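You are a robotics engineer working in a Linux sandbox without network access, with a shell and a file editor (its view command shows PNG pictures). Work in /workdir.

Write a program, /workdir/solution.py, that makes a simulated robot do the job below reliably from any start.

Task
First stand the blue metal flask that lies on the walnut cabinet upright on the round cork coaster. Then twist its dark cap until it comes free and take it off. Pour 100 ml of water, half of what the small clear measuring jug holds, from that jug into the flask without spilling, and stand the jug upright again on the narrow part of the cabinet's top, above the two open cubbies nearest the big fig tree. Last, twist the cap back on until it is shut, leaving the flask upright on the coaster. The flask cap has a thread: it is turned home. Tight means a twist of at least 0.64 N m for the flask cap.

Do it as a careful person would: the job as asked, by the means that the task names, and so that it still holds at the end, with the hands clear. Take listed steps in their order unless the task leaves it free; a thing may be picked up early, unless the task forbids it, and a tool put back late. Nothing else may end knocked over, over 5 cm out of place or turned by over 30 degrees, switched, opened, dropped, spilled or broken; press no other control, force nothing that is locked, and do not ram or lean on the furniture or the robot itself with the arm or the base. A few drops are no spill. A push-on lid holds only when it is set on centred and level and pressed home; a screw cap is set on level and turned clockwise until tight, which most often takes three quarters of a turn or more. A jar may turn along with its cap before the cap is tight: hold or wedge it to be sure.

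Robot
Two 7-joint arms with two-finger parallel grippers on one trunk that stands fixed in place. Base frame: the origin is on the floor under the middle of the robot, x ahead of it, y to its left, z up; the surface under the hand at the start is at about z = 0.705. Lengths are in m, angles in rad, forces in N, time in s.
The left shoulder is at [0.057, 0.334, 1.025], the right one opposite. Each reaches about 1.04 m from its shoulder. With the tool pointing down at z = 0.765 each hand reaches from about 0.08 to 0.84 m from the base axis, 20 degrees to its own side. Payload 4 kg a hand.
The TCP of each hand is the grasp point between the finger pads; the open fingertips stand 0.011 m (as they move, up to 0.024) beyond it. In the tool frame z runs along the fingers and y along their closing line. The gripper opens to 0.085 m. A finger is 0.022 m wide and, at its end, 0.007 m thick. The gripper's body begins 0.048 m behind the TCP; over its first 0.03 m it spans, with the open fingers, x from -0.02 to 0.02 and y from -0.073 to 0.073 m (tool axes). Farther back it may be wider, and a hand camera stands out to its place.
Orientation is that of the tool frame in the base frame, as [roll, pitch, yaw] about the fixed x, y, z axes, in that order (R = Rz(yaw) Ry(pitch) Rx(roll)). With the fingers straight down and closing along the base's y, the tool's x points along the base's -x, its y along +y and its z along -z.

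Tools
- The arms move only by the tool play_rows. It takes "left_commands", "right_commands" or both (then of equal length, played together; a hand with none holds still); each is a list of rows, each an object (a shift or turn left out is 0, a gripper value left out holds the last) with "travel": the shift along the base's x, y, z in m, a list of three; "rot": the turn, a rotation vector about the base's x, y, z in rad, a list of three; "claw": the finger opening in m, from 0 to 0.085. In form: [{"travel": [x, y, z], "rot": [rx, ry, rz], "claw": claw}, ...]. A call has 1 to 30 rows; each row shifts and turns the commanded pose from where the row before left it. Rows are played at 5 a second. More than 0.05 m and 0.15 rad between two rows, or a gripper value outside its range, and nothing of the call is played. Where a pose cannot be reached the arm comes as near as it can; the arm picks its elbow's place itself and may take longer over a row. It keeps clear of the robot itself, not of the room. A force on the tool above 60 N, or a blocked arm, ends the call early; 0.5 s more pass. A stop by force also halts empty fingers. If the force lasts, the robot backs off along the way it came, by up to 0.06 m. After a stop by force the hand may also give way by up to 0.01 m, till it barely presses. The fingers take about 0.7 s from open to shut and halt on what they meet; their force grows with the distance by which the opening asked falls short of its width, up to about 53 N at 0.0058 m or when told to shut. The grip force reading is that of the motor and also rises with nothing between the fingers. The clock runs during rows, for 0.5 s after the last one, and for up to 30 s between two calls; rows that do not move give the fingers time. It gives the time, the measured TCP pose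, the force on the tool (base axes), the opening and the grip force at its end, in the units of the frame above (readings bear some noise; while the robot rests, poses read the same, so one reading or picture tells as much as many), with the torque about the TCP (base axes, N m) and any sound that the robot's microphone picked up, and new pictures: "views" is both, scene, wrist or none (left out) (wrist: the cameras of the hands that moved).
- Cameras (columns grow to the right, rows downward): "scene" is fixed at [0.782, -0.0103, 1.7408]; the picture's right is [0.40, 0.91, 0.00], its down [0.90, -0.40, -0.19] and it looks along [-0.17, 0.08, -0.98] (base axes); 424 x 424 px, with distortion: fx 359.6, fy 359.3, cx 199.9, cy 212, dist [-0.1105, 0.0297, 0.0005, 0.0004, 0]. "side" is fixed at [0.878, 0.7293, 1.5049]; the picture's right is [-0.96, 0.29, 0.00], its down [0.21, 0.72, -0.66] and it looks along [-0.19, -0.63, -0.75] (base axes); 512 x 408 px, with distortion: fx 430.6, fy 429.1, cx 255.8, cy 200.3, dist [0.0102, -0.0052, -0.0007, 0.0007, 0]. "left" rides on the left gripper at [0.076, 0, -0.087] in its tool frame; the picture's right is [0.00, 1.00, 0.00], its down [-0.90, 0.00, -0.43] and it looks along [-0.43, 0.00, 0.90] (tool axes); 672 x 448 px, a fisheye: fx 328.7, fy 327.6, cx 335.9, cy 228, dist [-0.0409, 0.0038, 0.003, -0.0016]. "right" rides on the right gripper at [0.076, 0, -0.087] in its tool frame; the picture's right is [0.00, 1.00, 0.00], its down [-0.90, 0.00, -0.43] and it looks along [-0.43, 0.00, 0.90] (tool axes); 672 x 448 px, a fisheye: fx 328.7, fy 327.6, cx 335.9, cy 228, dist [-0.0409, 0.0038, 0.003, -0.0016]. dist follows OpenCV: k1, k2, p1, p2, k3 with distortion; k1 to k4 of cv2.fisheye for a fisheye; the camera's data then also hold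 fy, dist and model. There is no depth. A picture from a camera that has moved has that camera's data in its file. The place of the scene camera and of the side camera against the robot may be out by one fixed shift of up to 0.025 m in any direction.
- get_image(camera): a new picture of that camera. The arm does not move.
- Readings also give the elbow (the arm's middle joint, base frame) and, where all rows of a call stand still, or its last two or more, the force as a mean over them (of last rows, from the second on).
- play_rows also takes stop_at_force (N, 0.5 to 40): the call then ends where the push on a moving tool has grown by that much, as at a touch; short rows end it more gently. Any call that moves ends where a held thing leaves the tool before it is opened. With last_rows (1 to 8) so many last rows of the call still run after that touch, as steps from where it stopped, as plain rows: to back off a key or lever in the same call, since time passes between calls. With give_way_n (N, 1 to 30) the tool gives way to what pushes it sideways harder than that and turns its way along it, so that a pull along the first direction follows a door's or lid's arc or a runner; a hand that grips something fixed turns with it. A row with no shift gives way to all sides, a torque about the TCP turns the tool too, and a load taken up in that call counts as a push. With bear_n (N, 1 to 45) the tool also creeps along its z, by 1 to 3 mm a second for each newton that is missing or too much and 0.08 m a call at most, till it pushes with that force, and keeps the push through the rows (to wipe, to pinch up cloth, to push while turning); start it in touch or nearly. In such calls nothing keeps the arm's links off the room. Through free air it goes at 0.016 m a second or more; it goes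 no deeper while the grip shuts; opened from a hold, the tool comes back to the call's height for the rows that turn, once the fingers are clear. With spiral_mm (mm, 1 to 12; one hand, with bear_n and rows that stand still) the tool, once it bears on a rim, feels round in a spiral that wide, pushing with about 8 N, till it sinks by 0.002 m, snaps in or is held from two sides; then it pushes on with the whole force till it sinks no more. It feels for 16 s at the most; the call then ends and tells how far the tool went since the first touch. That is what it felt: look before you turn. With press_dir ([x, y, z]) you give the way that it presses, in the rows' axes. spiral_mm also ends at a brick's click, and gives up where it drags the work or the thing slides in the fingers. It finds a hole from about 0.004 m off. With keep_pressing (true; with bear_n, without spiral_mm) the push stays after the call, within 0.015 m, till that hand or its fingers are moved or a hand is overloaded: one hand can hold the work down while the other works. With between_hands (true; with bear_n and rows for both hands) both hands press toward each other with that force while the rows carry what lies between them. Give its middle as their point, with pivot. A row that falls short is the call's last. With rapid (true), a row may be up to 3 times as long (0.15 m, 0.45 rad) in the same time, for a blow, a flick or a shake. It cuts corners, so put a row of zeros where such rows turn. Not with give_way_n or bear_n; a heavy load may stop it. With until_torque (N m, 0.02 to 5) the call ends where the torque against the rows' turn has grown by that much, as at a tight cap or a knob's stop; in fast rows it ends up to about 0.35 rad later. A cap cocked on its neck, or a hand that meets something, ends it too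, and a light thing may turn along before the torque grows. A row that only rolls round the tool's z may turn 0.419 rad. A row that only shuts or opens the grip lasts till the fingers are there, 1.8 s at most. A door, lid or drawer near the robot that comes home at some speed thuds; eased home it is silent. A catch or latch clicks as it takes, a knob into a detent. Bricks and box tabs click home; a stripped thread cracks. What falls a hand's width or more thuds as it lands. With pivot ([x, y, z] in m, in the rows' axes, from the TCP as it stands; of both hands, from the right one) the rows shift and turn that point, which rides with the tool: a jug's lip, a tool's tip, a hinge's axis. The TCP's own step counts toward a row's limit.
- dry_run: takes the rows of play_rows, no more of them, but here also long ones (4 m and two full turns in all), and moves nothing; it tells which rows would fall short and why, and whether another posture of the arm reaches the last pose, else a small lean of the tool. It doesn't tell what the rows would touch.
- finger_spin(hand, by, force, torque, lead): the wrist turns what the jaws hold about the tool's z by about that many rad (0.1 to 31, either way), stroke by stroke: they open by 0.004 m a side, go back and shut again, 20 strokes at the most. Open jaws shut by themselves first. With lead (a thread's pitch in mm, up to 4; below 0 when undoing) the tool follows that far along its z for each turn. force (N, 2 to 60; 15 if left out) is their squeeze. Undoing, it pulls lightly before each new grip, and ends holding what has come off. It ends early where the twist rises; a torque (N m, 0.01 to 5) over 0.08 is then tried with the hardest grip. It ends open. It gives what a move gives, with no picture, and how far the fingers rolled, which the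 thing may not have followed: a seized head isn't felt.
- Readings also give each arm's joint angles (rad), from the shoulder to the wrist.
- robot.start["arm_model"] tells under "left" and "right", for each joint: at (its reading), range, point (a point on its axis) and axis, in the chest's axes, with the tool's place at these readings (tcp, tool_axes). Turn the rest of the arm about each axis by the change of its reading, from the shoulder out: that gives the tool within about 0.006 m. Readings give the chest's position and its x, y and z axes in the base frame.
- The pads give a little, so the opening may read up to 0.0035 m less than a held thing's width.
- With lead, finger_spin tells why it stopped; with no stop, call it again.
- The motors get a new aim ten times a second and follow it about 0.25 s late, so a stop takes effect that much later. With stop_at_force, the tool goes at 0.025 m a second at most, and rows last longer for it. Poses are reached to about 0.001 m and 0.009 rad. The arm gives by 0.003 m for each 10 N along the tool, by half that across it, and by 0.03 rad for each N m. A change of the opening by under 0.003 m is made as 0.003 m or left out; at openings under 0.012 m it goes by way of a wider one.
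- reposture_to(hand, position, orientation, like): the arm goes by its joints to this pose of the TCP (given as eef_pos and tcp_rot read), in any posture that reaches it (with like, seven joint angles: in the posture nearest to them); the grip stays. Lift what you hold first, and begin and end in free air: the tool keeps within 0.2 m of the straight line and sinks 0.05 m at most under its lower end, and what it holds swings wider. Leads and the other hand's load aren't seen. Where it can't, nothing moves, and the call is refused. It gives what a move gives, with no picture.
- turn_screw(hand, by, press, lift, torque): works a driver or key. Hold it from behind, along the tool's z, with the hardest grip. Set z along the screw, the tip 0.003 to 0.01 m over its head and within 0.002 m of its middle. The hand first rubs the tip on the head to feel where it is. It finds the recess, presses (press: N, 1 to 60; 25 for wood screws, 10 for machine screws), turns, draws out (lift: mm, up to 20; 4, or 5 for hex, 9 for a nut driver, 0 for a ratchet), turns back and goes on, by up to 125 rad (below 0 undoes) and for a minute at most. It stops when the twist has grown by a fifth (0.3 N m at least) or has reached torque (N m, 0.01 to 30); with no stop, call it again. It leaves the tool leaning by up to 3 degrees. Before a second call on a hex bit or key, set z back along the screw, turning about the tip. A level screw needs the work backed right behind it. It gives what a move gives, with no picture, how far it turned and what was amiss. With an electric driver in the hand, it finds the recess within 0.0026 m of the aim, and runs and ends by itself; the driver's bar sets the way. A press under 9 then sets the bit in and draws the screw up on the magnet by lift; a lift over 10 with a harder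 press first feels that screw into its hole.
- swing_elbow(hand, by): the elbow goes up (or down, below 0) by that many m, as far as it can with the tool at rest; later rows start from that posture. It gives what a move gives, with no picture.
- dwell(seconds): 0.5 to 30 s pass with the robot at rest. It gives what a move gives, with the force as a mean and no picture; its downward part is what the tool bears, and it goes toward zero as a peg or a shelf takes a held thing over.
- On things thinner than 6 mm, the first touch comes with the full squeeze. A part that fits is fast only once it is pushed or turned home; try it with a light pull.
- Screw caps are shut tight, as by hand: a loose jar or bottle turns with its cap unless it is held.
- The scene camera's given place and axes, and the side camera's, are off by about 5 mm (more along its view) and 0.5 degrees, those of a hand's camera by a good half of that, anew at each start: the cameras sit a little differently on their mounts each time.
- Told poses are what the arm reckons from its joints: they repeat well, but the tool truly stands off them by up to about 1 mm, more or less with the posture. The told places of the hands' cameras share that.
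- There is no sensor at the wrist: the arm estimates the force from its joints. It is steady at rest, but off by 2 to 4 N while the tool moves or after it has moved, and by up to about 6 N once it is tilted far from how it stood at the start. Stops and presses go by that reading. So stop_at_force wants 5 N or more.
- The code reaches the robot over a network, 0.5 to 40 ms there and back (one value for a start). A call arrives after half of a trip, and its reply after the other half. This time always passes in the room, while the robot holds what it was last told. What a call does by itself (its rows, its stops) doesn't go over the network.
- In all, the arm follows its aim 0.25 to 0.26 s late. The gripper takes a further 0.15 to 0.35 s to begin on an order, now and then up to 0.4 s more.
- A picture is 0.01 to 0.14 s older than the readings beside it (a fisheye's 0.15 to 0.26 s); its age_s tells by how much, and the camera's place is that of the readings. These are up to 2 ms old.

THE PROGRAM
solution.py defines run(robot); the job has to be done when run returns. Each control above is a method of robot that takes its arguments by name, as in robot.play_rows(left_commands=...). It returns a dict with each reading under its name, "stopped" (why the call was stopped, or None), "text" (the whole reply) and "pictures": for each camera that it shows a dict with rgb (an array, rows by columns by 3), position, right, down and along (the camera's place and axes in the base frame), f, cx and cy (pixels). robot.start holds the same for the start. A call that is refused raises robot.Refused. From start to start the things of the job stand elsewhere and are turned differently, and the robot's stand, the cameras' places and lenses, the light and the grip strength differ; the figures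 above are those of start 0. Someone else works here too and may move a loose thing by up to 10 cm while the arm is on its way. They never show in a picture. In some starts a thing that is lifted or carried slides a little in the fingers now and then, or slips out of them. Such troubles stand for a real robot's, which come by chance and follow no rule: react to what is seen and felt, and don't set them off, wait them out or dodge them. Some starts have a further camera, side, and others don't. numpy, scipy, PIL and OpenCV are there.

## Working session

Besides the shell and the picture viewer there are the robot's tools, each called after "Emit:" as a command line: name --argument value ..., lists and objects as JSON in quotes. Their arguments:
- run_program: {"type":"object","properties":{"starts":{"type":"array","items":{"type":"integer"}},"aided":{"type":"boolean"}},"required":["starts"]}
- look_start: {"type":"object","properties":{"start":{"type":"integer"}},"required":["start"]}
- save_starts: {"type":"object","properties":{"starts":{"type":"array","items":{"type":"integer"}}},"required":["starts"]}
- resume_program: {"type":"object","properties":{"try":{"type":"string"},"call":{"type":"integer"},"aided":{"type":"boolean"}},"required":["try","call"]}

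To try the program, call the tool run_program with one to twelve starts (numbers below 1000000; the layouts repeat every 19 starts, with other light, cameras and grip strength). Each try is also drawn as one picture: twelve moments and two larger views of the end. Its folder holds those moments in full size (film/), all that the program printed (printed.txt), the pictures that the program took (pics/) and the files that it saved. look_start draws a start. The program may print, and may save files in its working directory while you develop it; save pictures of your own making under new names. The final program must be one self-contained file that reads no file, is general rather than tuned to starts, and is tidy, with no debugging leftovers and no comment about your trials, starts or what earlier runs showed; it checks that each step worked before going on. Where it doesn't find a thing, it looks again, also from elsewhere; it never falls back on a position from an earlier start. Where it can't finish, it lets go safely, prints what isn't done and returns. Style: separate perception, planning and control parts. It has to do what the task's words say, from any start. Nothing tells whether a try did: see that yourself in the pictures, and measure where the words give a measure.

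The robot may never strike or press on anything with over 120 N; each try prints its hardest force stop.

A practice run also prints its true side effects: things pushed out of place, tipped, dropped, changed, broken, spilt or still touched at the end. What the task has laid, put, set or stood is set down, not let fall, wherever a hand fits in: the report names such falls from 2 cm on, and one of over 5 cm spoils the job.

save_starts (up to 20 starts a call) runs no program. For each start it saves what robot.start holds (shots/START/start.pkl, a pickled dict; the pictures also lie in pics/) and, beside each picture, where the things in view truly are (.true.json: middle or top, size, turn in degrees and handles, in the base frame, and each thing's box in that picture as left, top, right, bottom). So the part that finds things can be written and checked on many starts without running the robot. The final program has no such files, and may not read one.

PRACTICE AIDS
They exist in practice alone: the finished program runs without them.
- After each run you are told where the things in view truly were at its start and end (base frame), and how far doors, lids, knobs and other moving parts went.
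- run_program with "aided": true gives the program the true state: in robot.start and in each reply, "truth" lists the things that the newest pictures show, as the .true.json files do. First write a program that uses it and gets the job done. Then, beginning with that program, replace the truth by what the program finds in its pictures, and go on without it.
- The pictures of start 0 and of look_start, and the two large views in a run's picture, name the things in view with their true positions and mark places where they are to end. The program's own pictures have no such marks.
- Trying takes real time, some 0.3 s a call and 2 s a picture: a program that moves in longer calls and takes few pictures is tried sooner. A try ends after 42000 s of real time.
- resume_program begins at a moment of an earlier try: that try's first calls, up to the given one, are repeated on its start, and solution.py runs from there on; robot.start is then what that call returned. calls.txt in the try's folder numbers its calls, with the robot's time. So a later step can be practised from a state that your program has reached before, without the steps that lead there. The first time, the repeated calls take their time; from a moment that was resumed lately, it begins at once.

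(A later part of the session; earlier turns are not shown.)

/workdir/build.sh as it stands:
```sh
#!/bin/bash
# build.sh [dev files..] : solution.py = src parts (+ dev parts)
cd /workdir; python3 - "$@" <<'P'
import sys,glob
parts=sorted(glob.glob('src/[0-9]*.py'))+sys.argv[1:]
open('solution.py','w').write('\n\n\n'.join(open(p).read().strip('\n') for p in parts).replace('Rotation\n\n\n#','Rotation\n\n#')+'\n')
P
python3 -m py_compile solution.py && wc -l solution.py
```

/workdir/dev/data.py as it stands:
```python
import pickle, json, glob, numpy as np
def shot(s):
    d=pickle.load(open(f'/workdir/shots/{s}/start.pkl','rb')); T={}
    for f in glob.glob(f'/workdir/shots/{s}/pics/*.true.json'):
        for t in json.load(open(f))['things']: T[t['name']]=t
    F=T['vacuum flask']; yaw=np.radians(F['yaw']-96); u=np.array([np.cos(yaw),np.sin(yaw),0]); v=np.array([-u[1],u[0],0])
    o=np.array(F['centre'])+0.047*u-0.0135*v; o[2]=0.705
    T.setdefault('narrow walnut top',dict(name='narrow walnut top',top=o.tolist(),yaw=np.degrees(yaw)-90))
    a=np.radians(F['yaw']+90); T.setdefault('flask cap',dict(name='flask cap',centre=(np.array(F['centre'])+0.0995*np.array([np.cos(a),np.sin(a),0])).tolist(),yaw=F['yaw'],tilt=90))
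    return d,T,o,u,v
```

```bash
cd /workdir && ./build.sh dev/aided.py && python3 dev/mock.py 0 2 5
```

```text
1313 solution.py
0 sim 316 real 19 repo 18 []
2 sim 289 real 18 repo 8 []
5 sim 300 real 13 repo 10 []
```

Emit:
run_program --starts '[19,21,24]' --aided true

```text
start 19: the program ran to its end; ended at 334 s after 155 calls; force stops 0; side effects: none; picture: runs/012_start19/film.png
truly, at the start (base frame, m): vacuum flask middle [0.763, 0.182, 0.738], turned 96.0 degrees; coaster middle [0.683, 0.012, 0.708], turned -175.0 degrees; measuring jug middle [0.743, -0.153, 0.777], turned 179.0 degrees; narrow walnut top top [0.81, 0.169, 0.705], turned -90.0 degrees; flask cap middle [0.664, 0.173, 0.738], turned 96.0 degrees
truly, at the end (base frame, m): vacuum flask middle [0.683, 0.011, 0.812], turned -108.0 degrees; coaster middle [0.684, 0.012, 0.708], turned -175.0 degrees; measuring jug middle [0.868, 0.057, 0.777], turned -63.0 degrees; narrow walnut top top [0.81, 0.169, 0.705], turned -90.0 degrees; flask cap middle [0.683, 0.011, 0.912], turned -98.0 degrees; dark cloth middle [0.804, -0.403, 0.721], its own corners [[0.784, -0.383, 0.706], [0.733, -0.44, 0.721], [0.861, -0.51, 0.706], [0.863, -0.363, 0.706]], 37% lying open
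, 0.011, 0.914] y73 t0
  #143 t306.2 play l n20 [0.6817, 0.0116, 0.9177] o0.0655 F[0.6, 1.8, 1.0] M[0.14, -0.16, 0.08] q[0.33, 1.19, 0.69, 1.1, 1.34, -1.73, -0.97] | cap[0.682, 0.011, 0.913] y-16 t0
stroke None 359.69242424909896 0.39 -0.16000000000000003 [0.6 1.8 1. ]
  #144 t307.6 play l n1 [0.6818, 0.0116, 0.9175] o0.0853 F[1.5, 1.7, 1.3] M[-0.11, 0.0, -0.08] q[0.33, 1.2, 0.68, 1.09, 1.34, -1.74, -0.97] | flask[0.682, 0.011, 0.813] y-106 t1 cap[0.681, 0.01, 0.913] y-17 t1
  #145 t310.6 play l n12 [0.6812, 0.011, 0.9192] o0.0853 F[1.4, 3.2, 0.2] M[-0.21, 0.34, -0.43] q[1.35, 1.08, 1.0, 1.87, -0.4, -0.37, -0.64] |
  #146 t312.5 play l n1 [0.6819, 0.0108, 0.9186] o0.0655 F[1.3, 2.6, 0.0] M[-0.2, 0.27, -0.29] q[1.35, 1.08, 1.0, 1.87, -0.4, -0.37, -0.64] | cap[0.682, 0.011, 0.913] y-17 t1
  #147 t317.7 play l n20 [0.6818, 0.0111, 0.9177] o0.0655 F[0.6, 0.5, 1.3] M[-0.17, 0.01, -0.12] STOP stopped in row 19 (left hand): the torque grew by the amount asked; the commanded pose is now the measured one q[0.4, 1.12, 0.7, 1.33, 1.27, -1.63, -0.9] | flask[0.682, 0.011, 0.813] y-107 t0 cap[0.682, 0.011, 0.912] y-97 t0
stroke stopped in row 19 (left hand): the torque grew by the amount asked; the commanded pose is now the measured one 440.4050722560323 0.16999999999999998 0.41000000000000003 [0.6 0.5 1.3]
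  #148 t318.8 play l n1 [0.682, 0.0114, 0.9176] o0.0853 F[-0.3, 0.0, 0.7] M[-0.23, -0.11, 0.13] q[0.4, 1.11, 0.7, 1.34, 1.27, -1.63, -0.9] | flask[0.682, 0.011, 0.813] y-108 t0 cap[0.682, 0.011, 0.912] y-98 t0
  #149 t319.7 play l n2 [0.6824, 0.0119, 0.9139] o0.0853 F[-0.2, 2.2, 1.4] M[-0.14, -0.09, 0.28] q[0.33, 1.19, 0.68, 1.11, 1.34, -1.72, -0.96] |
  #150 t322.2 play l n10 [0.6861, 0.1061, 0.9491] o0.0853 F[0.4, 2.3, 0.7] M[-0.31, -0.15, 0.0] q[0.17, 1.14, 0.66, 1.08, 1.45, -1.83, -0.96] |
  #151 t325.8 repo l n0 [0.5956, 0.2813, 0.979] o0.0853 F[0.2, 2.0, 1.0] M[-0.11, -0.05, 0.08] q[-0.46, 0.76, 0.0, 1.65, 1.94, -1.38, -0.74] |
  #152 t326.9 play r n1 [0.6831, 0.0107, 0.7707] o0.0853 F[1.7, -0.8, 1.3] M[0.02, 0.17, 0.6] q[0.24, 1.33, -0.39, 1.84, 0.04, -1.33, 0.39] | flask[0.683, 0.011, 0.812] y-108 t0 cap[0.683, 0.011, 0.912] y-98 t0
  #153 t329.4 play r n10 [0.5973, -0.0366, 0.7921] o0.0853 F[1.9, 0.7, 2.3] M[0.09, 0.47, 0.45] q[0.22, 1.31, -0.38, 2.17, 0.06, -1.63, 0.39] |
  look 25 locate flask ['right']
  #155 t334.4 play r n22 [0.6174, -0.2156, 1.0205] o0.0853 F[0.0, -0.2, -0.6] M[0.07, 0.22, 0.0] q[0.15, 0.58, 0.2, 1.19, -0.41, 1.34, -1.75] |
real 668 s

start 21: the program ran to its end; ended at 289 s after 142 calls; force stops 0; side effects: flask/cap on the floor; picture: runs/012_start21/film.png
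truly, at the start (base frame, m): vacuum flask middle [0.863, 0.132, 0.738], turned 96.0 degrees; coaster middle [0.775, -0.007, 0.708], turned -19.0 degrees; measuring jug middle [0.975, -0.073, 0.777], turned 116.0 degrees; narrow walnut top top [0.91, 0.118, 0.705], turned -90.0 degrees; flask cap middle [0.764, 0.122, 0.738], turned 96.0 degrees
truly, at the end (base frame, m): vacuum flask middle [0.77, -0.006, 0.812], turned -93.0 degrees; coaster middle [0.774, -0.007, 0.708], turned -19.0 degrees; measuring jug middle [0.856, 0.233, 0.777], turned 125.0 degrees; narrow walnut top top [0.91, 0.118, 0.705], turned -90.0 degrees; dark cloth middle [0.904, -0.453, 0.721], its own corners [[0.883, -0.433, 0.706], [0.833, -0.49, 0.721], [0.961, -0.56, 0.706], [0.963, -0.413, 0.706]], 37% lying open

  #130 t262.7 play l n20 [0.7765, -0.0069, 0.9458] o0.0648 F[-3.3, -0.3, 24.9] M[0.07, -0.28, 0.21] q[-0.13, 1.19, -1.09, 0.89, 0.43, 0.83, 0.83] | flask[0.778, -0.008, 0.814] y-92 t3 coaster[0.774, -0.007, 0.708] y-19 t0 cap[0.773, 0.003, 0.935] y-6 t8
stroke None 87.98283911114046 0.12 0.07 [-3.3 -0.3 24.9]
  #131 t264.4 play l n1 [0.7772, -0.0072, 0.9449] o0.0852 F[0.5, -2.7, -2.4] M[-0.06, 0.0, -0.03] q[-0.13, 1.19, -1.09, 0.89, 0.43, 0.82, 0.83] | flask[0.777, -0.007, 0.814] y-91 t3 cap[0.677, 0.192, 0.732] y-51 t111
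  #132 t267.3 play l n12 [0.773, -0.0067, 0.92] o0.0852 F[0.2, -0.5, -1.7] M[0.17, 0.07, 0.07] q[0.93, 1.07, 0.68, 0.94, 0.11, 0.79, -1.1] | flask[0.777, -0.006, 0.814] y-91 t3
  #133 t269.2 play l n1 [0.7728, -0.0067, 0.9201] o0.0548 F[-0.6, -1.6, -2.8] M[-0.01, -0.13, -0.18] q[0.93, 1.06, 0.68, 0.94, 0.1, 0.79, -1.1] | flask[0.776, -0.005, 0.814] y-91 t3
  #134 t271.3 play l n20 [0.7724, -0.0066, 0.9196] o0.0548 F[0.6, 0.5, -2.6] M[-0.09, -0.01, -0.29] STOP stopped in row 5 (left hand): the torque grew by the amount asked; the commanded pose is now the measured one q[0.86, 0.92, 0.52, 1.21, 0.15, 0.43, -0.82] | flask[0.776, -0.006, 0.814] y-93 t3
stroke stopped in row 5 (left hand): the torque grew by the amount asked; the commanded pose is now the measured one 105.80594851014406 -0.10999999999999999 -0.03 [ 0.6  0.5 -2.6]
  #135 t272.6 play l n1 [0.7732, -0.0057, 0.9196] o0.0852 F[0.5, -0.8, -3.0] M[0.05, -0.08, 0.0] q[0.86, 0.93, 0.53, 1.2, 0.15, 0.44, -0.82] |
  #136 t275.1 play l n9 [0.7736, -0.0068, 0.9183] o0.0852 F[0.8, -0.8, -2.8] M[-0.23, 0.08, -0.08] q[-0.12, 1.22, -1.06, 0.89, 0.41, 0.82, 0.84] |
  #137 t277.6 play l n10 [0.7499, 0.0604, 0.9895] o0.0852 F[-0.3, -2.7, -3.7] M[-0.07, -0.24, 0.01] q[-0.28, 1.09, -1.12, 0.99, 0.36, 0.91, 0.86] |
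  #138 t279.8 play l n7 [0.6801, 0.2602, 0.9793] o0.0852 F[0.5, -2.7, -1.6] M[-0.12, -0.04, -0.09] q[-0.92, 1.37, -1.46, 1.39, 0.26, 0.82, 1.27] |
  #139 t281.1 play r n1 [0.773, -0.0061, 0.7722] o0.0852 F[-1.5, 2.0, 2.2] M[-0.19, 0.47, -0.35] q[0.08, 1.62, -0.96, 1.5, -0.09, -1.38, 0.98] | flask[0.77, -0.006, 0.813] y-93 t0
  #140 t283.6 play r n10 [0.6766, -0.0223, 0.793] o0.0852 F[-1.8, 1.5, 2.7] M[0.0, 0.5, -0.24] q[0.07, 1.6, -0.97, 1.84, -0.1, -1.69, 0.96] | flask[0.77, -0.006, 0.812] y-93 t0
  look 25 locate flask ['right']
  #142 t288.6 play r n21 [0.6917, -0.2272, 1.0221] o0.0852 F[0.0, -0.1, 1.8] M[-0.02, 0.13, 0.09] q[-0.28, 1.24, -1.94, 0.77, -1.76, -1.85, 0.58] |
real 663 s

start 24: the program ran to its end; ended at 306 s after 153 calls; force stops 0; side effects: none; picture: runs/012_start24/film.png
truly, at the start (base frame, m): vacuum flask middle [0.813, 0.182, 0.738], turned 96.0 degrees; coaster middle [0.864, 0.033, 0.708], turned 110.0 degrees; measuring jug middle [0.803, -0.155, 0.777], turned 75.0 degrees; narrow walnut top top [0.86, 0.169, 0.705], turned -90.0 degrees; flask cap middle [0.714, 0.173, 0.738], turned 96.0 degrees
truly, at the end (base frame, m): vacuum flask middle [0.862, 0.033, 0.812], turned -105.0 degrees; coaster middle [0.864, 0.033, 0.708], turned 111.0 degrees; measuring jug middle [0.855, 0.232, 0.777], turned 125.0 degrees; narrow walnut top top [0.86, 0.169, 0.705], turned -90.0 degrees; flask cap middle [0.862, 0.033, 0.912], turned -60.0 degrees; dark cloth middle [0.854, -0.403, 0.721], its own corners [[0.834, -0.383, 0.706], [0.783, -0.44, 0.721], [0.911, -0.51, 0.706], [0.913, -0.363, 0.706]], 37% lying open
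0348, 0.9202] o0.0655 F[0.4, 0.4, 2.1] M[-0.2, 0.15, -0.11] q[0.73, 1.17, 0.73, 0.68, -0.14, 0.81, -0.8] |
  #141 t280.6 play l n16 [0.8627, 0.0347, 0.9196] o0.0655 F[-0.4, 1.1, 2.8] M[0.4, -0.27, -0.08] q[0.04, 1.18, -0.52, 0.62, -0.12, 0.83, 0.92] | cap[0.863, 0.035, 0.912] y-34 t0
stroke None 420.65233224529277 0.03 -0.29 [-0.4  1.1  2.8]
  #142 t281.8 play l n1 [0.8632, 0.0341, 0.9197] o0.0851 F[0.3, 0.6, 1.1] M[0.43, -0.28, -0.03] q[0.04, 1.18, -0.52, 0.62, -0.12, 0.84, 0.91] | cap[0.862, 0.035, 0.912] y-34 t0
  #143 t284.9 play l n9 [0.8632, 0.0355, 0.92] o0.0851 F[0.8, -0.6, 1.2] M[0.05, -0.32, 0.09] q[0.74, 1.18, 0.75, 0.68, -0.17, 0.81, -0.78] |
  #144 t287.5 play l n1 [0.8634, 0.0349, 0.9204] o0.0652 F[1.1, 0.8, 0.2] M[-0.05, -0.3, -0.11] q[0.74, 1.18, 0.75, 0.68, -0.17, 0.81, -0.78] | cap[0.863, 0.035, 0.912] y-34 t0
  #145 t289.6 play l n16 [0.8623, 0.034, 0.9203] o0.0652 F[0.1, 1.4, 1.4] M[0.25, -0.19, -0.94] STOP stopped in row 7 (left hand): the torque grew by the amount asked; the commanded pose is now the measured one q[0.52, 0.99, 0.3, 0.99, -0.18, 0.42, -0.13] | flask[0.862, 0.034, 0.813] y-105 t0 cap[0.862, 0.034, 0.912] y-59 t0
stroke stopped in row 7 (left hand): the torque grew by the amount asked; the commanded pose is now the measured one 447.0546565687083 -0.83 0.5800000000000001 [0.1 1.4 1.4]
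  #146 t290.8 play l n1 [0.8625, 0.0336, 0.9205] o0.0851 F[0.2, 0.8, 2.3] M[0.21, -0.05, -0.23] q[0.54, 0.99, 0.32, 0.99, -0.18, 0.42, -0.15] | flask[0.862, 0.033, 0.813] y-105 t0 cap[0.862, 0.033, 0.912] y-60 t0
  #147 t292.5 play l n6 [0.8628, 0.0346, 0.9148] o0.0851 F[-0.4, 1.6, 1.6] M[0.19, -0.36, -0.27] q[0.02, 1.18, -0.57, 0.67, -0.06, 0.77, 0.89] |
  #148 t295.0 play l n10 [0.8232, 0.0927, 0.9849] o0.0851 F[0.3, 0.3, 0.1] M[0.35, -0.23, -0.3] q[-0.13, 0.99, -0.62, 0.9, -0.09, 0.78, 0.91] |
  #149 t297.2 play l n7 [0.746, 0.2905, 0.9795] o0.0851 F[-0.4, 0.6, 2.4] M[0.63, -0.27, 0.0] q[-0.8, 1.23, -1.1, 1.18, -0.23, 0.87, 1.59] |
  #150 t298.5 play r n1 [0.8638, 0.0324, 0.7714] o0.0851 F[-1.5, -4.0, 2.9] M[0.28, 0.38, -0.09] q[0.24, 1.44, -0.41, 1.19, 0.0, -0.81, 0.42] | flask[0.862, 0.033, 0.812] y-105 t0
  #151 t301.2 play r n10 [0.7747, -0.0071, 0.7926] o0.0851 F[-2.1, -3.0, 1.8] M[0.65, 0.19, -0.03] q[0.18, 1.3, -0.41, 1.62, 0.01, -1.09, 0.4] |
  look 23 locate flask ['right']
  #153 t306.2 play r n22 [0.7624, -0.2362, 0.976] o0.0851 F[-1.7, -3.0, -0.1] M[0.56, -0.38, 0.03] q[-0.02, 0.98, 0.15, 0.62, -0.59, 1.47, -1.8] |
real 650 s
```

```bash
cd /workdir && ls runs/012_start21 && cut -c1-260 runs/012_start21/printed.txt | sed -n '60,175p'
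```

```text
calls.txt
film
film.png
look000.pkl
look001.pkl
look002.pkl
look003.pkl
look004.pkl
look005.pkl
look006.pkl
look007.pkl
look008.pkl
look009.pkl
look010.pkl
look011.pkl
look012.pkl
look013.pkl
look014.pkl
look015.pkl
look016.pkl
look017.pkl
look018.pkl
look019.pkl
look020.pkl
look021.pkl
look022.pkl
look023.pkl
look024.pkl
look025.pkl
pics
printed.txt
solution.py
  #59 t138.3 play l n12 [0.7764, -0.0063, 0.9184] o0.0852 F[1.3, -2.1, -2.3] M[-0.09, 0.08, -0.13] q[-0.13, 1.26, -1.15, 0.86, 0.51, 0.87, 0.82] |
  #60 t140.4 play l n1 [0.7764, -0.006, 0.9182] o0.0660 F[-0.7, -3.5, -3.2] M[-0.22, 0.0, -0.07] q[-0.13, 1.25, -1.14, 0.86, 0.51, 0.86, 0.81] | cap[0.777, -0.006, 0.915] y166 t1
  #61 t143.5 play l n13 [0.7764, -0.0056, 0.9197] o0.0660 F[-1.1, 0.4, -2.8] M[0.02, 0.72, 0.01] q[0.86, 1.06, 0.54, 0.88, 0.24, 0.85, -1.15] | cap[0.777, -0.006, 0.916] y-104 t1
  #62 t144.8 play l n4 [0.7765, -0.0053, 0.9222] o0.0660 F[0.0, 0.5, -12.3] M[0.15, 0.4, -0.26] q[0.87, 1.05, 0.54, 0.89, 0.24, 0.84, -1.15] | flask[0.776, -0.007, 0.815] y-92 t1 cap[0.777, -0.006, 0.919] y-104 t1
pull 0.0022999999999999687 -9.5 -0.0027999999999999137
  #63 t146.1 play l n4 [0.7772, -0.0061, 0.9198] o0.0660 F[-2.0, 0.4, -8.1] M[0.03, 0.27, 0.0] q[0.86, 1.06, 0.54, 0.88, 0.24, 0.84, -1.15] | flask[0.776, -0.007, 0.813] y-92 t1 cap[0.777, -0.006, 0.916] y-105 t1
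  #64 t147.8 play l n1 [0.7775, -0.0061, 0.9203] o0.0852 F[0.9, 0.6, -3.1] M[0.05, -0.03, -0.15] q[0.86, 1.06, 0.54, 0.88, 0.24, 0.85, -1.15] | flask[0.775, -0.007, 0.813] y-92 t1 cap[0.776, -0.007, 0.916] y-105 t1
  #65 t150.9 play l n12 [0.7777, -0.0064, 0.92] o0.0852 F[2.0, -1.7, -2.1] M[-0.04, 0.03, -0.2] q[-0.12, 1.24, -1.12, 0.86, 0.48, 0.85, 0.83] | cap[0.776, -0.006, 0.916] y-105 t1
  #66 t152.8 play l n1 [0.7767, -0.006, 0.9203] o0.0660 F[-1.8, -1.5, -1.7] M[-0.16, -0.02, -0.03] q[-0.12, 1.25, -1.12, 0.85, 0.48, 0.86, 0.83] | cap[0.777, -0.007, 0.916] y-104 t1
  #67 t155.9 play l n13 [0.7759, -0.0057, 0.9214] o0.0660 F[-4.2, 0.6, -2.1] M[0.22, 0.06, -0.13] q[0.85, 1.05, 0.49, 0.88, 0.3, 0.85, -1.18] | cap[0.776, -0.006, 0.917] y-14 t1
  #68 t157.2 play l n4 [0.7768, -0.0047, 0.9231] o0.0660 F[-3.0, -0.3, -12.1] M[0.09, -0.07, -0.17] q[0.85, 1.04, 0.49, 0.89, 0.3, 0.85, -1.18] | flask[0.776, -0.006, 0.815] y-92 t1 cap[0.777, -0.005, 0.919] y-14 t1
pull 0.0014999999999999458 -10.0 -0.0028999999999999027
  #69 t158.5 play l n4 [0.7767, -0.0055, 0.9216] o0.0660 F[-4.0, 0.3, -5.5] M[0.26, 0.32, -0.09] q[0.85, 1.05, 0.49, 0.89, 0.3, 0.85, -1.18] | flask[0.776, -0.007, 0.813] y-92 t1 cap[0.777, -0.006, 0.917] y-14 t1
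  #70 t160.0 play l n1 [0.7772, -0.006, 0.9209] o0.0852 F[-1.0, -0.1, -2.3] M[0.1, -0.05, -0.08] q[0.86, 1.05, 0.5, 0.9, 0.31, 0.83, -1.2] | flask[0.775, -0.007, 0.813] y-92 t1 cap[0.776, -0.006, 0.917] y-14 t1
  #71 t163.0 play l n12 [0.7771, -0.0057, 0.9203] o0.0852 F[-1.6, -0.9, -2.9] M[-0.31, -0.23, 0.23] q[-0.13, 1.26, -1.17, 0.85, 0.53, 0.87, 0.81] |
  #72 t164.8 play l n1 [0.7763, -0.0061, 0.921] o0.0655 F[-2.1, -2.6, -2.9] M[-0.23, -0.27, 0.11] q[-0.13, 1.26, -1.17, 0.86, 0.53, 0.87, 0.81] | coaster[0.775, -0.006, 0.708] y-19 t0 cap[0.776, -0.006, 0.917] y-13 t1
  #73 t168.0 play l n13 [0.7773, -0.006, 0.922] o0.0655 F[-0.9, -0.2, -3.2] M[0.13, 0.06, -0.07] q[0.86, 1.05, 0.52, 0.9, 0.28, 0.83, -1.17] | cap[0.777, -0.006, 0.918] y77 t1
  #74 t169.3 play l n4 [0.7771, -0.0062, 0.9292] o0.0655 F[-0.1, 0.0, -4.2] M[0.12, -0.14, -0.2] q[0.86, 1.04, 0.52, 0.89, 0.28, 0.84, -1.16] | cap[0.777, -0.006, 0.925] y77 t1
pull 0.0 -1.0 0.0022000000000000908
turned 540.0
  #75 t171.1 play l n6 [0.7774, -0.0058, 0.9741] o0.0655 F[1.0, 0.1, -4.0] M[0.03, -0.06, -0.1] q[0.84, 1.0, 0.5, 0.82, 0.27, 0.93, -1.11] | cap[0.777, -0.006, 0.97] y77 t1
  #76 t174.1 play l n12 [0.7763, -0.0058, 0.9724] o0.0655 F[1.2, -2.2, -3.1] M[-0.06, -0.02, -0.23] q[-0.08, 1.14, -0.98, 0.79, 0.28, 0.93, 0.89] | coaster[0.774, -0.006, 0.708] y-19 t0 cap[0.776, -0.005, 0.969] y-11 t0
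  #77 t175.6 play l n5 [0.7429, 0.0884, 0.9726] o0.0655 F[1.0, -3.4, -2.8] M[0.08, -0.08, -0.17] q[-0.34, 1.08, -1.06, 1.06, 0.27, 0.88, 0.96] | flask[0.775, -0.006, 0.813] y-92 t1 coaster[0.775, -0.006, 0.708] y-19 t0 cap[0.743, 0.089, 0.969] y-11 t0
  look 10 locate flask ['left']
  look 11 track cap ['left']
  #80 t178.0 play l n8 [0.6785, 0.2599, 0.9811] o0.0655 F[1.0, -3.0, -4.9] M[-0.42, -0.17, -0.29] q[-0.92, 1.33, -1.39, 1.38, 0.15, 0.82, 1.37] | cap[0.679, 0.26, 0.977] y-10 t22
  #81 t179.5 play r n1 [0.7759, -0.0057, 0.7714] o0.0852 F[-1.6, 2.3, 0.9] M[-0.26, 0.33, -0.57] q[-0.19, 1.74, -1.13, 1.57, 0.21, -1.0, 1.19] | flask[0.773, -0.007, 0.812] y-92 t0 coaster[0.774, -0.006, 0.708] y-18 t0 cap[0.679, 0.259, 0.977] y-10 t22
  #82 t182.0 play r n10 [0.6878, -0.0472, 0.7921] o0.0852 F[-1.0, 2.1, 1.8] M[-0.09, 0.51, -0.46] q[-0.3, 1.72, -1.1, 1.93, 0.22, -1.24, 1.24] |
  look 12 locate flask ['right']
  look 13 locate jug ['scene', 'right', 'left', 'side']
  #88 t186.0 play l n10 [0.6225, 0.4168, 1.1672] o0.0653 F[1.6, -3.3, -3.6] M[-0.3, -0.11, -0.25] q[-1.1, 1.11, -1.51, 1.0, 0.02, 1.4, 1.28] | cap[0.622, 0.418, 1.162] y-7 t23
  #89 t187.8 play r n6 [0.6624, -0.2373, 0.8264] o0.0852 F[-2.3, 2.7, 2.7] M[-0.26, 0.54, -0.39] q[-0.5, 1.62, -1.2, 2.2, -0.11, -1.64, 1.26] | cap[0.622, 0.418, 1.161] y-7 t23
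  #90 t189.5 play r n1 [0.6622, -0.2365, 0.8262] o0.0324 F[-2.1, 2.8, 2.7] M[-0.26, 0.54, -0.4] q[-0.5, 1.62, -1.2, 2.2, -0.11, -1.64, 1.26] |
  look 14 locate jug ['right']
  #92 t192.0 play r n10 [0.7562, -0.2361, 0.7912] o0.0324 F[-2.4, 3.5, 2.8] M[-0.3, 0.45, -0.4] q[-0.48, 1.65, -1.18, 1.88, -0.09, -1.34, 1.28] | jug[0.765, -0.318, 0.777] y89 t0
  #93 t193.3 play r n1 [0.7567, -0.2369, 0.7926] o0.0100 F[-1.8, 0.6, 5.7] M[-0.82, 0.49, -0.46] q[-0.47, 1.65, -1.18, 1.88, -0.1, -1.36, 1.29] | jug[0.765, -0.317, 0.778] y89 t0
  #94 t194.8 play r n5 [0.7513, -0.2363, 0.8214] o0.0096 F[-2.7, 1.9, -2.5] M[0.19, 0.18, -0.32] q[-0.48, 1.6, -1.22, 1.92, -0.15, -1.37, 1.3] | jug[0.76, -0.316, 0.804] y89 t2 cap[0.623, 0.418, 1.161] y-7 t23
  look 15 track jug ['left', 'right']
  #97 t202.4 play r n30 [0.7087, -0.0037, 1.0727] o0.0096 F[-0.4, 1.4, -1.8] M[0.1, 0.56, -0.32] q[-0.1, 1.14, -1.53, 1.74, -0.74, -1.36, 1.53] | jug[0.736, -0.079, 1.047] y105 t5
  #98 t208.3 play r n23 [0.6697, 0.2098, 0.9014] o0.0096 F[-3.3, 2.0, -1.5] M[-0.01, 0.57, -0.44] q[0.31, 1.46, -1.31, 1.48, -0.43, -1.26, 1.41] | jug[0.712, 0.142, 0.876] y117 t5
  look 16 locate flask ['left']
  look 17 track jug ['left', 'right']
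  #102 t212.8 play r n16 [0.6996, 0.1447, 1.0293] o0.0096 F[-2.6, 2.8, -1.2] M[-0.2, 0.68, -0.65] q[-0.04, 1.55, -1.74, 1.64, -0.41, -0.98, 1.02] | jug[0.722, 0.12, 0.952] y118 t53
  look 18 track jug ['left', 'right']
  #105 t217.3 play r n16 [0.6699, 0.2104, 0.9015] o0.0096 F[-1.6, 2.3, 0.1] M[-0.19, 0.81, -0.41] q[0.31, 1.45, -1.3, 1.47, -0.44, -1.25, 1.4] | jug[0.713, 0.142, 0.875] y117 t5
  #106 t221.2 play r n12 [0.8034, 0.293, 0.9012] o0.0096 F[-0.5, 2.5, -1.9] M[0.09, 0.61, -0.49] q[0.44, 1.52, -1.29, 0.76, -0.63, -0.58, 1.82] | jug[0.857, 0.234, 0.876] y127 t5 cap[0.622, 0.421, 1.157] y-5 t25
  look 19 track jug ['left', 'right']
  #109 t224.4 play r n13 [0.8021, 0.2952, 0.8044] o0.0096 F[-3.1, 3.8, 5.7] M[-0.43, 0.33, -0.44] q[0.47, 1.68, -1.26, 0.68, -0.37, -0.53, 1.61] | jug[0.856, 0.235, 0.781] y127 t4 cap[0.621, 0.421, 1.157] y-5 t25
  #110 t225.5 play r n3 [0.802, 0.2949, 0.8042] o0.0096 F[-2.7, 5.1, 8.4] M[-0.48, -0.12, -0.34] q[0.47, 1.68, -1.26, 0.69, -0.37, -0.52, 1.61] |
  #111 t227.0 play r n5 [0.8023, 0.295, 0.7993] o0.0100 F[-2.0, 6.4, 11.4] M[-0.87, -0.11, -0.27] q[0.48, 1.68, -1.25, 0.68, -0.37, -0.52, 1.61] | jug[0.855, 0.234, 0.778] y125 t0 cap[0.621, 0.421, 1.157] y-6 t25
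  #112 t230.1 play r n1 [0.8019, 0.2947, 0.798] o0.0316 F[-1.4, 3.4, 2.3] M[-0.45, 0.49, -0.42] q[0.48, 1.68, -1.24, 0.67, -0.37, -0.53, 1.61] | jug[0.856, 0.233, 0.777] y125 t0 cap[0.621, 0.421, 1.157] y-5 t25
  #113 t232.8 play r n10 [0.7248, 0.2387, 0.8205] o0.0316 F[-1.8, 2.6, 2.2] M[-0.18, 0.44, -0.48] q[0.28, 1.61, -1.24, 1.25, -0.25, -0.87, 1.47] | cap[0.622, 0.421, 1.157] y-5 t25
  #114 t233.9 play r n3 [0.7237, 0.2402, 0.8255] o0.0316 F[-1.5, 1.6, 1.8] M[-0.18, 0.41, -0.41] q[0.27, 1.61, -1.27, 1.25, -0.27, -0.87, 1.47] |
  look 20 locate jug ['right']
  look 21 track cap ['left']
  #117 t238.7 repo r n0 [0.5873, -0.0675, 1.0117] o0.0316 F[-2.1, 3.5, 0.8] M[-0.13, 0.4, -0.58] q[-0.07, 1.28, -1.47, 2.27, -0.5, -1.92, 1.2] | cap[0.622, 0.421, 1.157] y-6 t25
  #118 t240.8 play r n7 [0.6767, -0.0228, 0.7918] o0.0316 F[-3.2, 2.4, 2.6] M[-0.14, 0.47, -0.3] q[0.04, 1.6, -0.97, 1.86, -0.09, -1.65, 0.96] | cap[0.622, 0.421, 1.157] y-5 t25
  #119 t242.1 play r n1 [0.6768, -0.0228, 0.7918] o0.0852 F[-3.5, 2.7, 2.4] M[-0.11, 0.39, -0.54] q[0.04, 1.6, -0.96, 1.85, -0.08, -1.65, 0.96] | cap[0.621, 0.421, 1.157] y-5 t25
  look 22 locate flask ['right']
  #121 t244.6 play r n10 [0.7731, -0.0067, 0.7702] o0.0852 F[-2.1, 2.8, 2.6] M[-0.32, 0.48, -0.42] q[0.06, 1.61, -0.94, 1.52, -0.08, -1.34, 0.97] |
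  #122 t246.4 play r n1 [0.773, -0.007, 0.7705] o0.0643 F[-2.4, 2.7, 2.4] M[-0.37, 0.43, -0.43] q[0.06, 1.61, -0.94, 1.52, -0.08, -1.34, 0.97] | flask[0.773, -0.007, 0.813] y-92 t0 coaster[0.775, -0.006, 0.708] y-18 t0
  #123 t250.4 play l n16 [0.7399, 0.0866, 0.9652] o0.0648 F[-0.3, -2.4, -2.5] M[-0.13, -0.05, 0.03] q[-0.34, 1.08, -1.06, 1.09, 0.27, 0.85, 0.96] | flask[0.773, -0.007, 0.812] y-92 t0 cap[0.737, 0.097, 0.954] y-7 t6
  look 23 locate flask ['left']
  look 24 track cap ['left']
  #126 t252.3 play l n7 [0.7725, -0.0077, 0.9608] o0.0648 F[0.6, -1.1, -3.0] M[-0.2, 0.08, -0.15] q[-0.09, 1.14, -0.98, 0.83, 0.28, 0.89, 0.89] | flask[0.773, -0.007, 0.813] y-92 t0 cap[0.769, 0.002, 0.95] y-7 t6
  #127 t255.2 play l n12 [0.7732, -0.0067, 0.9621] o0.0648 F[-0.6, -0.8, -2.8] M[0.13, -0.03, -0.02] q[0.89, 1.01, 0.59, 0.87, 0.19, 0.89, -1.1] | cap[0.763, -0.011, 0.951] y83 t6
  #128 t256.6 play l n4 [0.7732, -0.007, 0.9448] o0.0648 F[0.5, -0.3, 0.4] M[0.09, 0.13, 0.07] q[0.89, 1.03, 0.6, 0.89, 0.19, 0.86, -1.11] | flask[0.773, -0.007, 0.812] y-92 t0 cap[0.763, -0.011, 0.934] y83 t6
  #129 t258.2 play l n10 [0.773, -0.0072, 0.9448] o0.0648 F[-0.1, 0.1, -0.7] M[0.15, 0.08, 0.09] STOP stopped in row 6 (left hand): the force on the tool changed by as much as was asked; the commanded pose now lies on the row's line, as far along as the tool g
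set on stopped in row 6 (left hand): the force on the tool changed by as much as was asked; the commanded pose now lies on the row's line, as far along as the tool got [-0.1  0.1 -0.7] 0.024800000000000044
  #130 t262.7 play l n20 [0.7765, -0.0069, 0.9458] o0.0648 F[-3.3, -0.3, 24.9] M[0.07, -0.28, 0.21] q[-0.13, 1.19, -1.09, 0.89, 0.43, 0.83, 0.83] | flask[0.778, -0.008, 0.814] y-92 t3 coaster[0.774, -0.007, 0.708] y-19 t0 cap[0.773, 0.003, 0.935] y-6 t8
stroke None 87.98283911114046 0.12 0.07 [-3.3 -0.3 24.9]
  #131 t264.4 play l n1 [0.7772, -0.0072, 0.9449] o0.0852 F[0.5, -2.7, -2.4] M[-0.06, 0.0, -0.03] q[-0.13, 1.19, -1.09, 0.89, 0.43, 0.82, 0.83] | flask[0.777, -0.007, 0.814] y-91 t3 cap[0.677, 0.192, 0.732] y-51 t111
  #132 t267.3 play l n12 [0.773, -0.0067, 0.92] o0.0852 F[0.2, -0.5, -1.7] M[0.17, 0.07, 0.07] q[0.93, 1.07, 0.68, 0.94, 0.11, 0.79, -1.1] | flask[0.777, -0.006, 0.814] y-91 t3
  #133 t269.2 play l n1 [0.7728, -0.0067, 0.9201] o0.0548 F[-0.6, -1.6, -2.8] M[-0.01, -0.13, -0.18] q[0.93, 1.06, 0.68, 0.94, 0.1, 0.79, -1.1] | flask[0.776, -0.005, 0.814] y-91 t3
  #134 t271.3 play l n20 [0.7724, -0.0066, 0.9196] o0.0548 F[0.6, 0.5, -2.6] M[-0.09, -0.01, -0.29] STOP stopped in row 5 (left hand): the torque grew by the amount asked; the commanded pose is now the measured one q[0.86, 0.92, 0.52, 1.21, 0.15, 0.43, -0.82] 
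stroke stopped in row 5 (left hand): the torque grew by the amount asked; the commanded pose is now the measured one 105.80594851014406 -0.10999999999999999 -0.03 [ 0.6  0.5 -2.6]
  #135 t272.6 play l n1 [0.7732, -0.0057, 0.9196] o0.0852 F[0.5, -0.8, -3.0] M[0.05, -0.08, 0.0] q[0.86, 0.93, 0.53, 1.2, 0.15, 0.44, -0.82] |
  #136 t275.1 play l n9 [0.7736, -0.0068, 0.9183] o0.0852 F[0.8, -0.8, -2.8] M[-0.23, 0.08, -0.08] q[-0.12, 1.22, -1.06, 0.89, 0.41, 0.82, 0.84] |
  #137 t277.6 play l n10 [0.7499, 0.0604, 0.9895] o0.0852 F[-0.3, -2.7, -3.7] M[-0.07, -0.24, 0.01] q[-0.28, 1.09, -1.12, 0.99, 0.36, 0.91, 0.86] |
  #138 t279.8 play l n7 [0.6801, 0.2602, 0.9793] o0.0852 F[0.5, -2.7, -1.6] M[-0.12, -0.04, -0.09] q[-0.92, 1.37, -1.46, 1.39, 0.26, 0.82, 1.27] |
  #139 t281.1 play r n1 [0.773, -0.0061, 0.7722] o0.0852 F[-1.5, 2.0, 2.2] M[-0.19, 0.47, -0.35] q[0.08, 1.62, -0.96, 1.5, -0.09, -1.38, 0.98] | flask[0.77, -0.006, 0.813] y-93 t0
  #140 t283.6 play r n10 [0.6766, -0.0223, 0.793] o0.0852 F[-1.8, 1.5, 2.7] M[0.0, 0.5, -0.24] q[0.07, 1.6, -0.97, 1.84, -0.1, -1.69, 0.96] | flask[0.77, -0.006, 0.812] y-93 t0
  look 25 locate flask ['right']
  #142 t288.6 play r n21 [0.6917, -0.2272, 1.0221] o0.0852 F[0.0, -0.1, 1.8] M[-0.02, 0.13, 0.09] q[-0.28, 1.24, -1.94, 0.77, -1.76, -1.85, 0.58] |
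real 663 s
```

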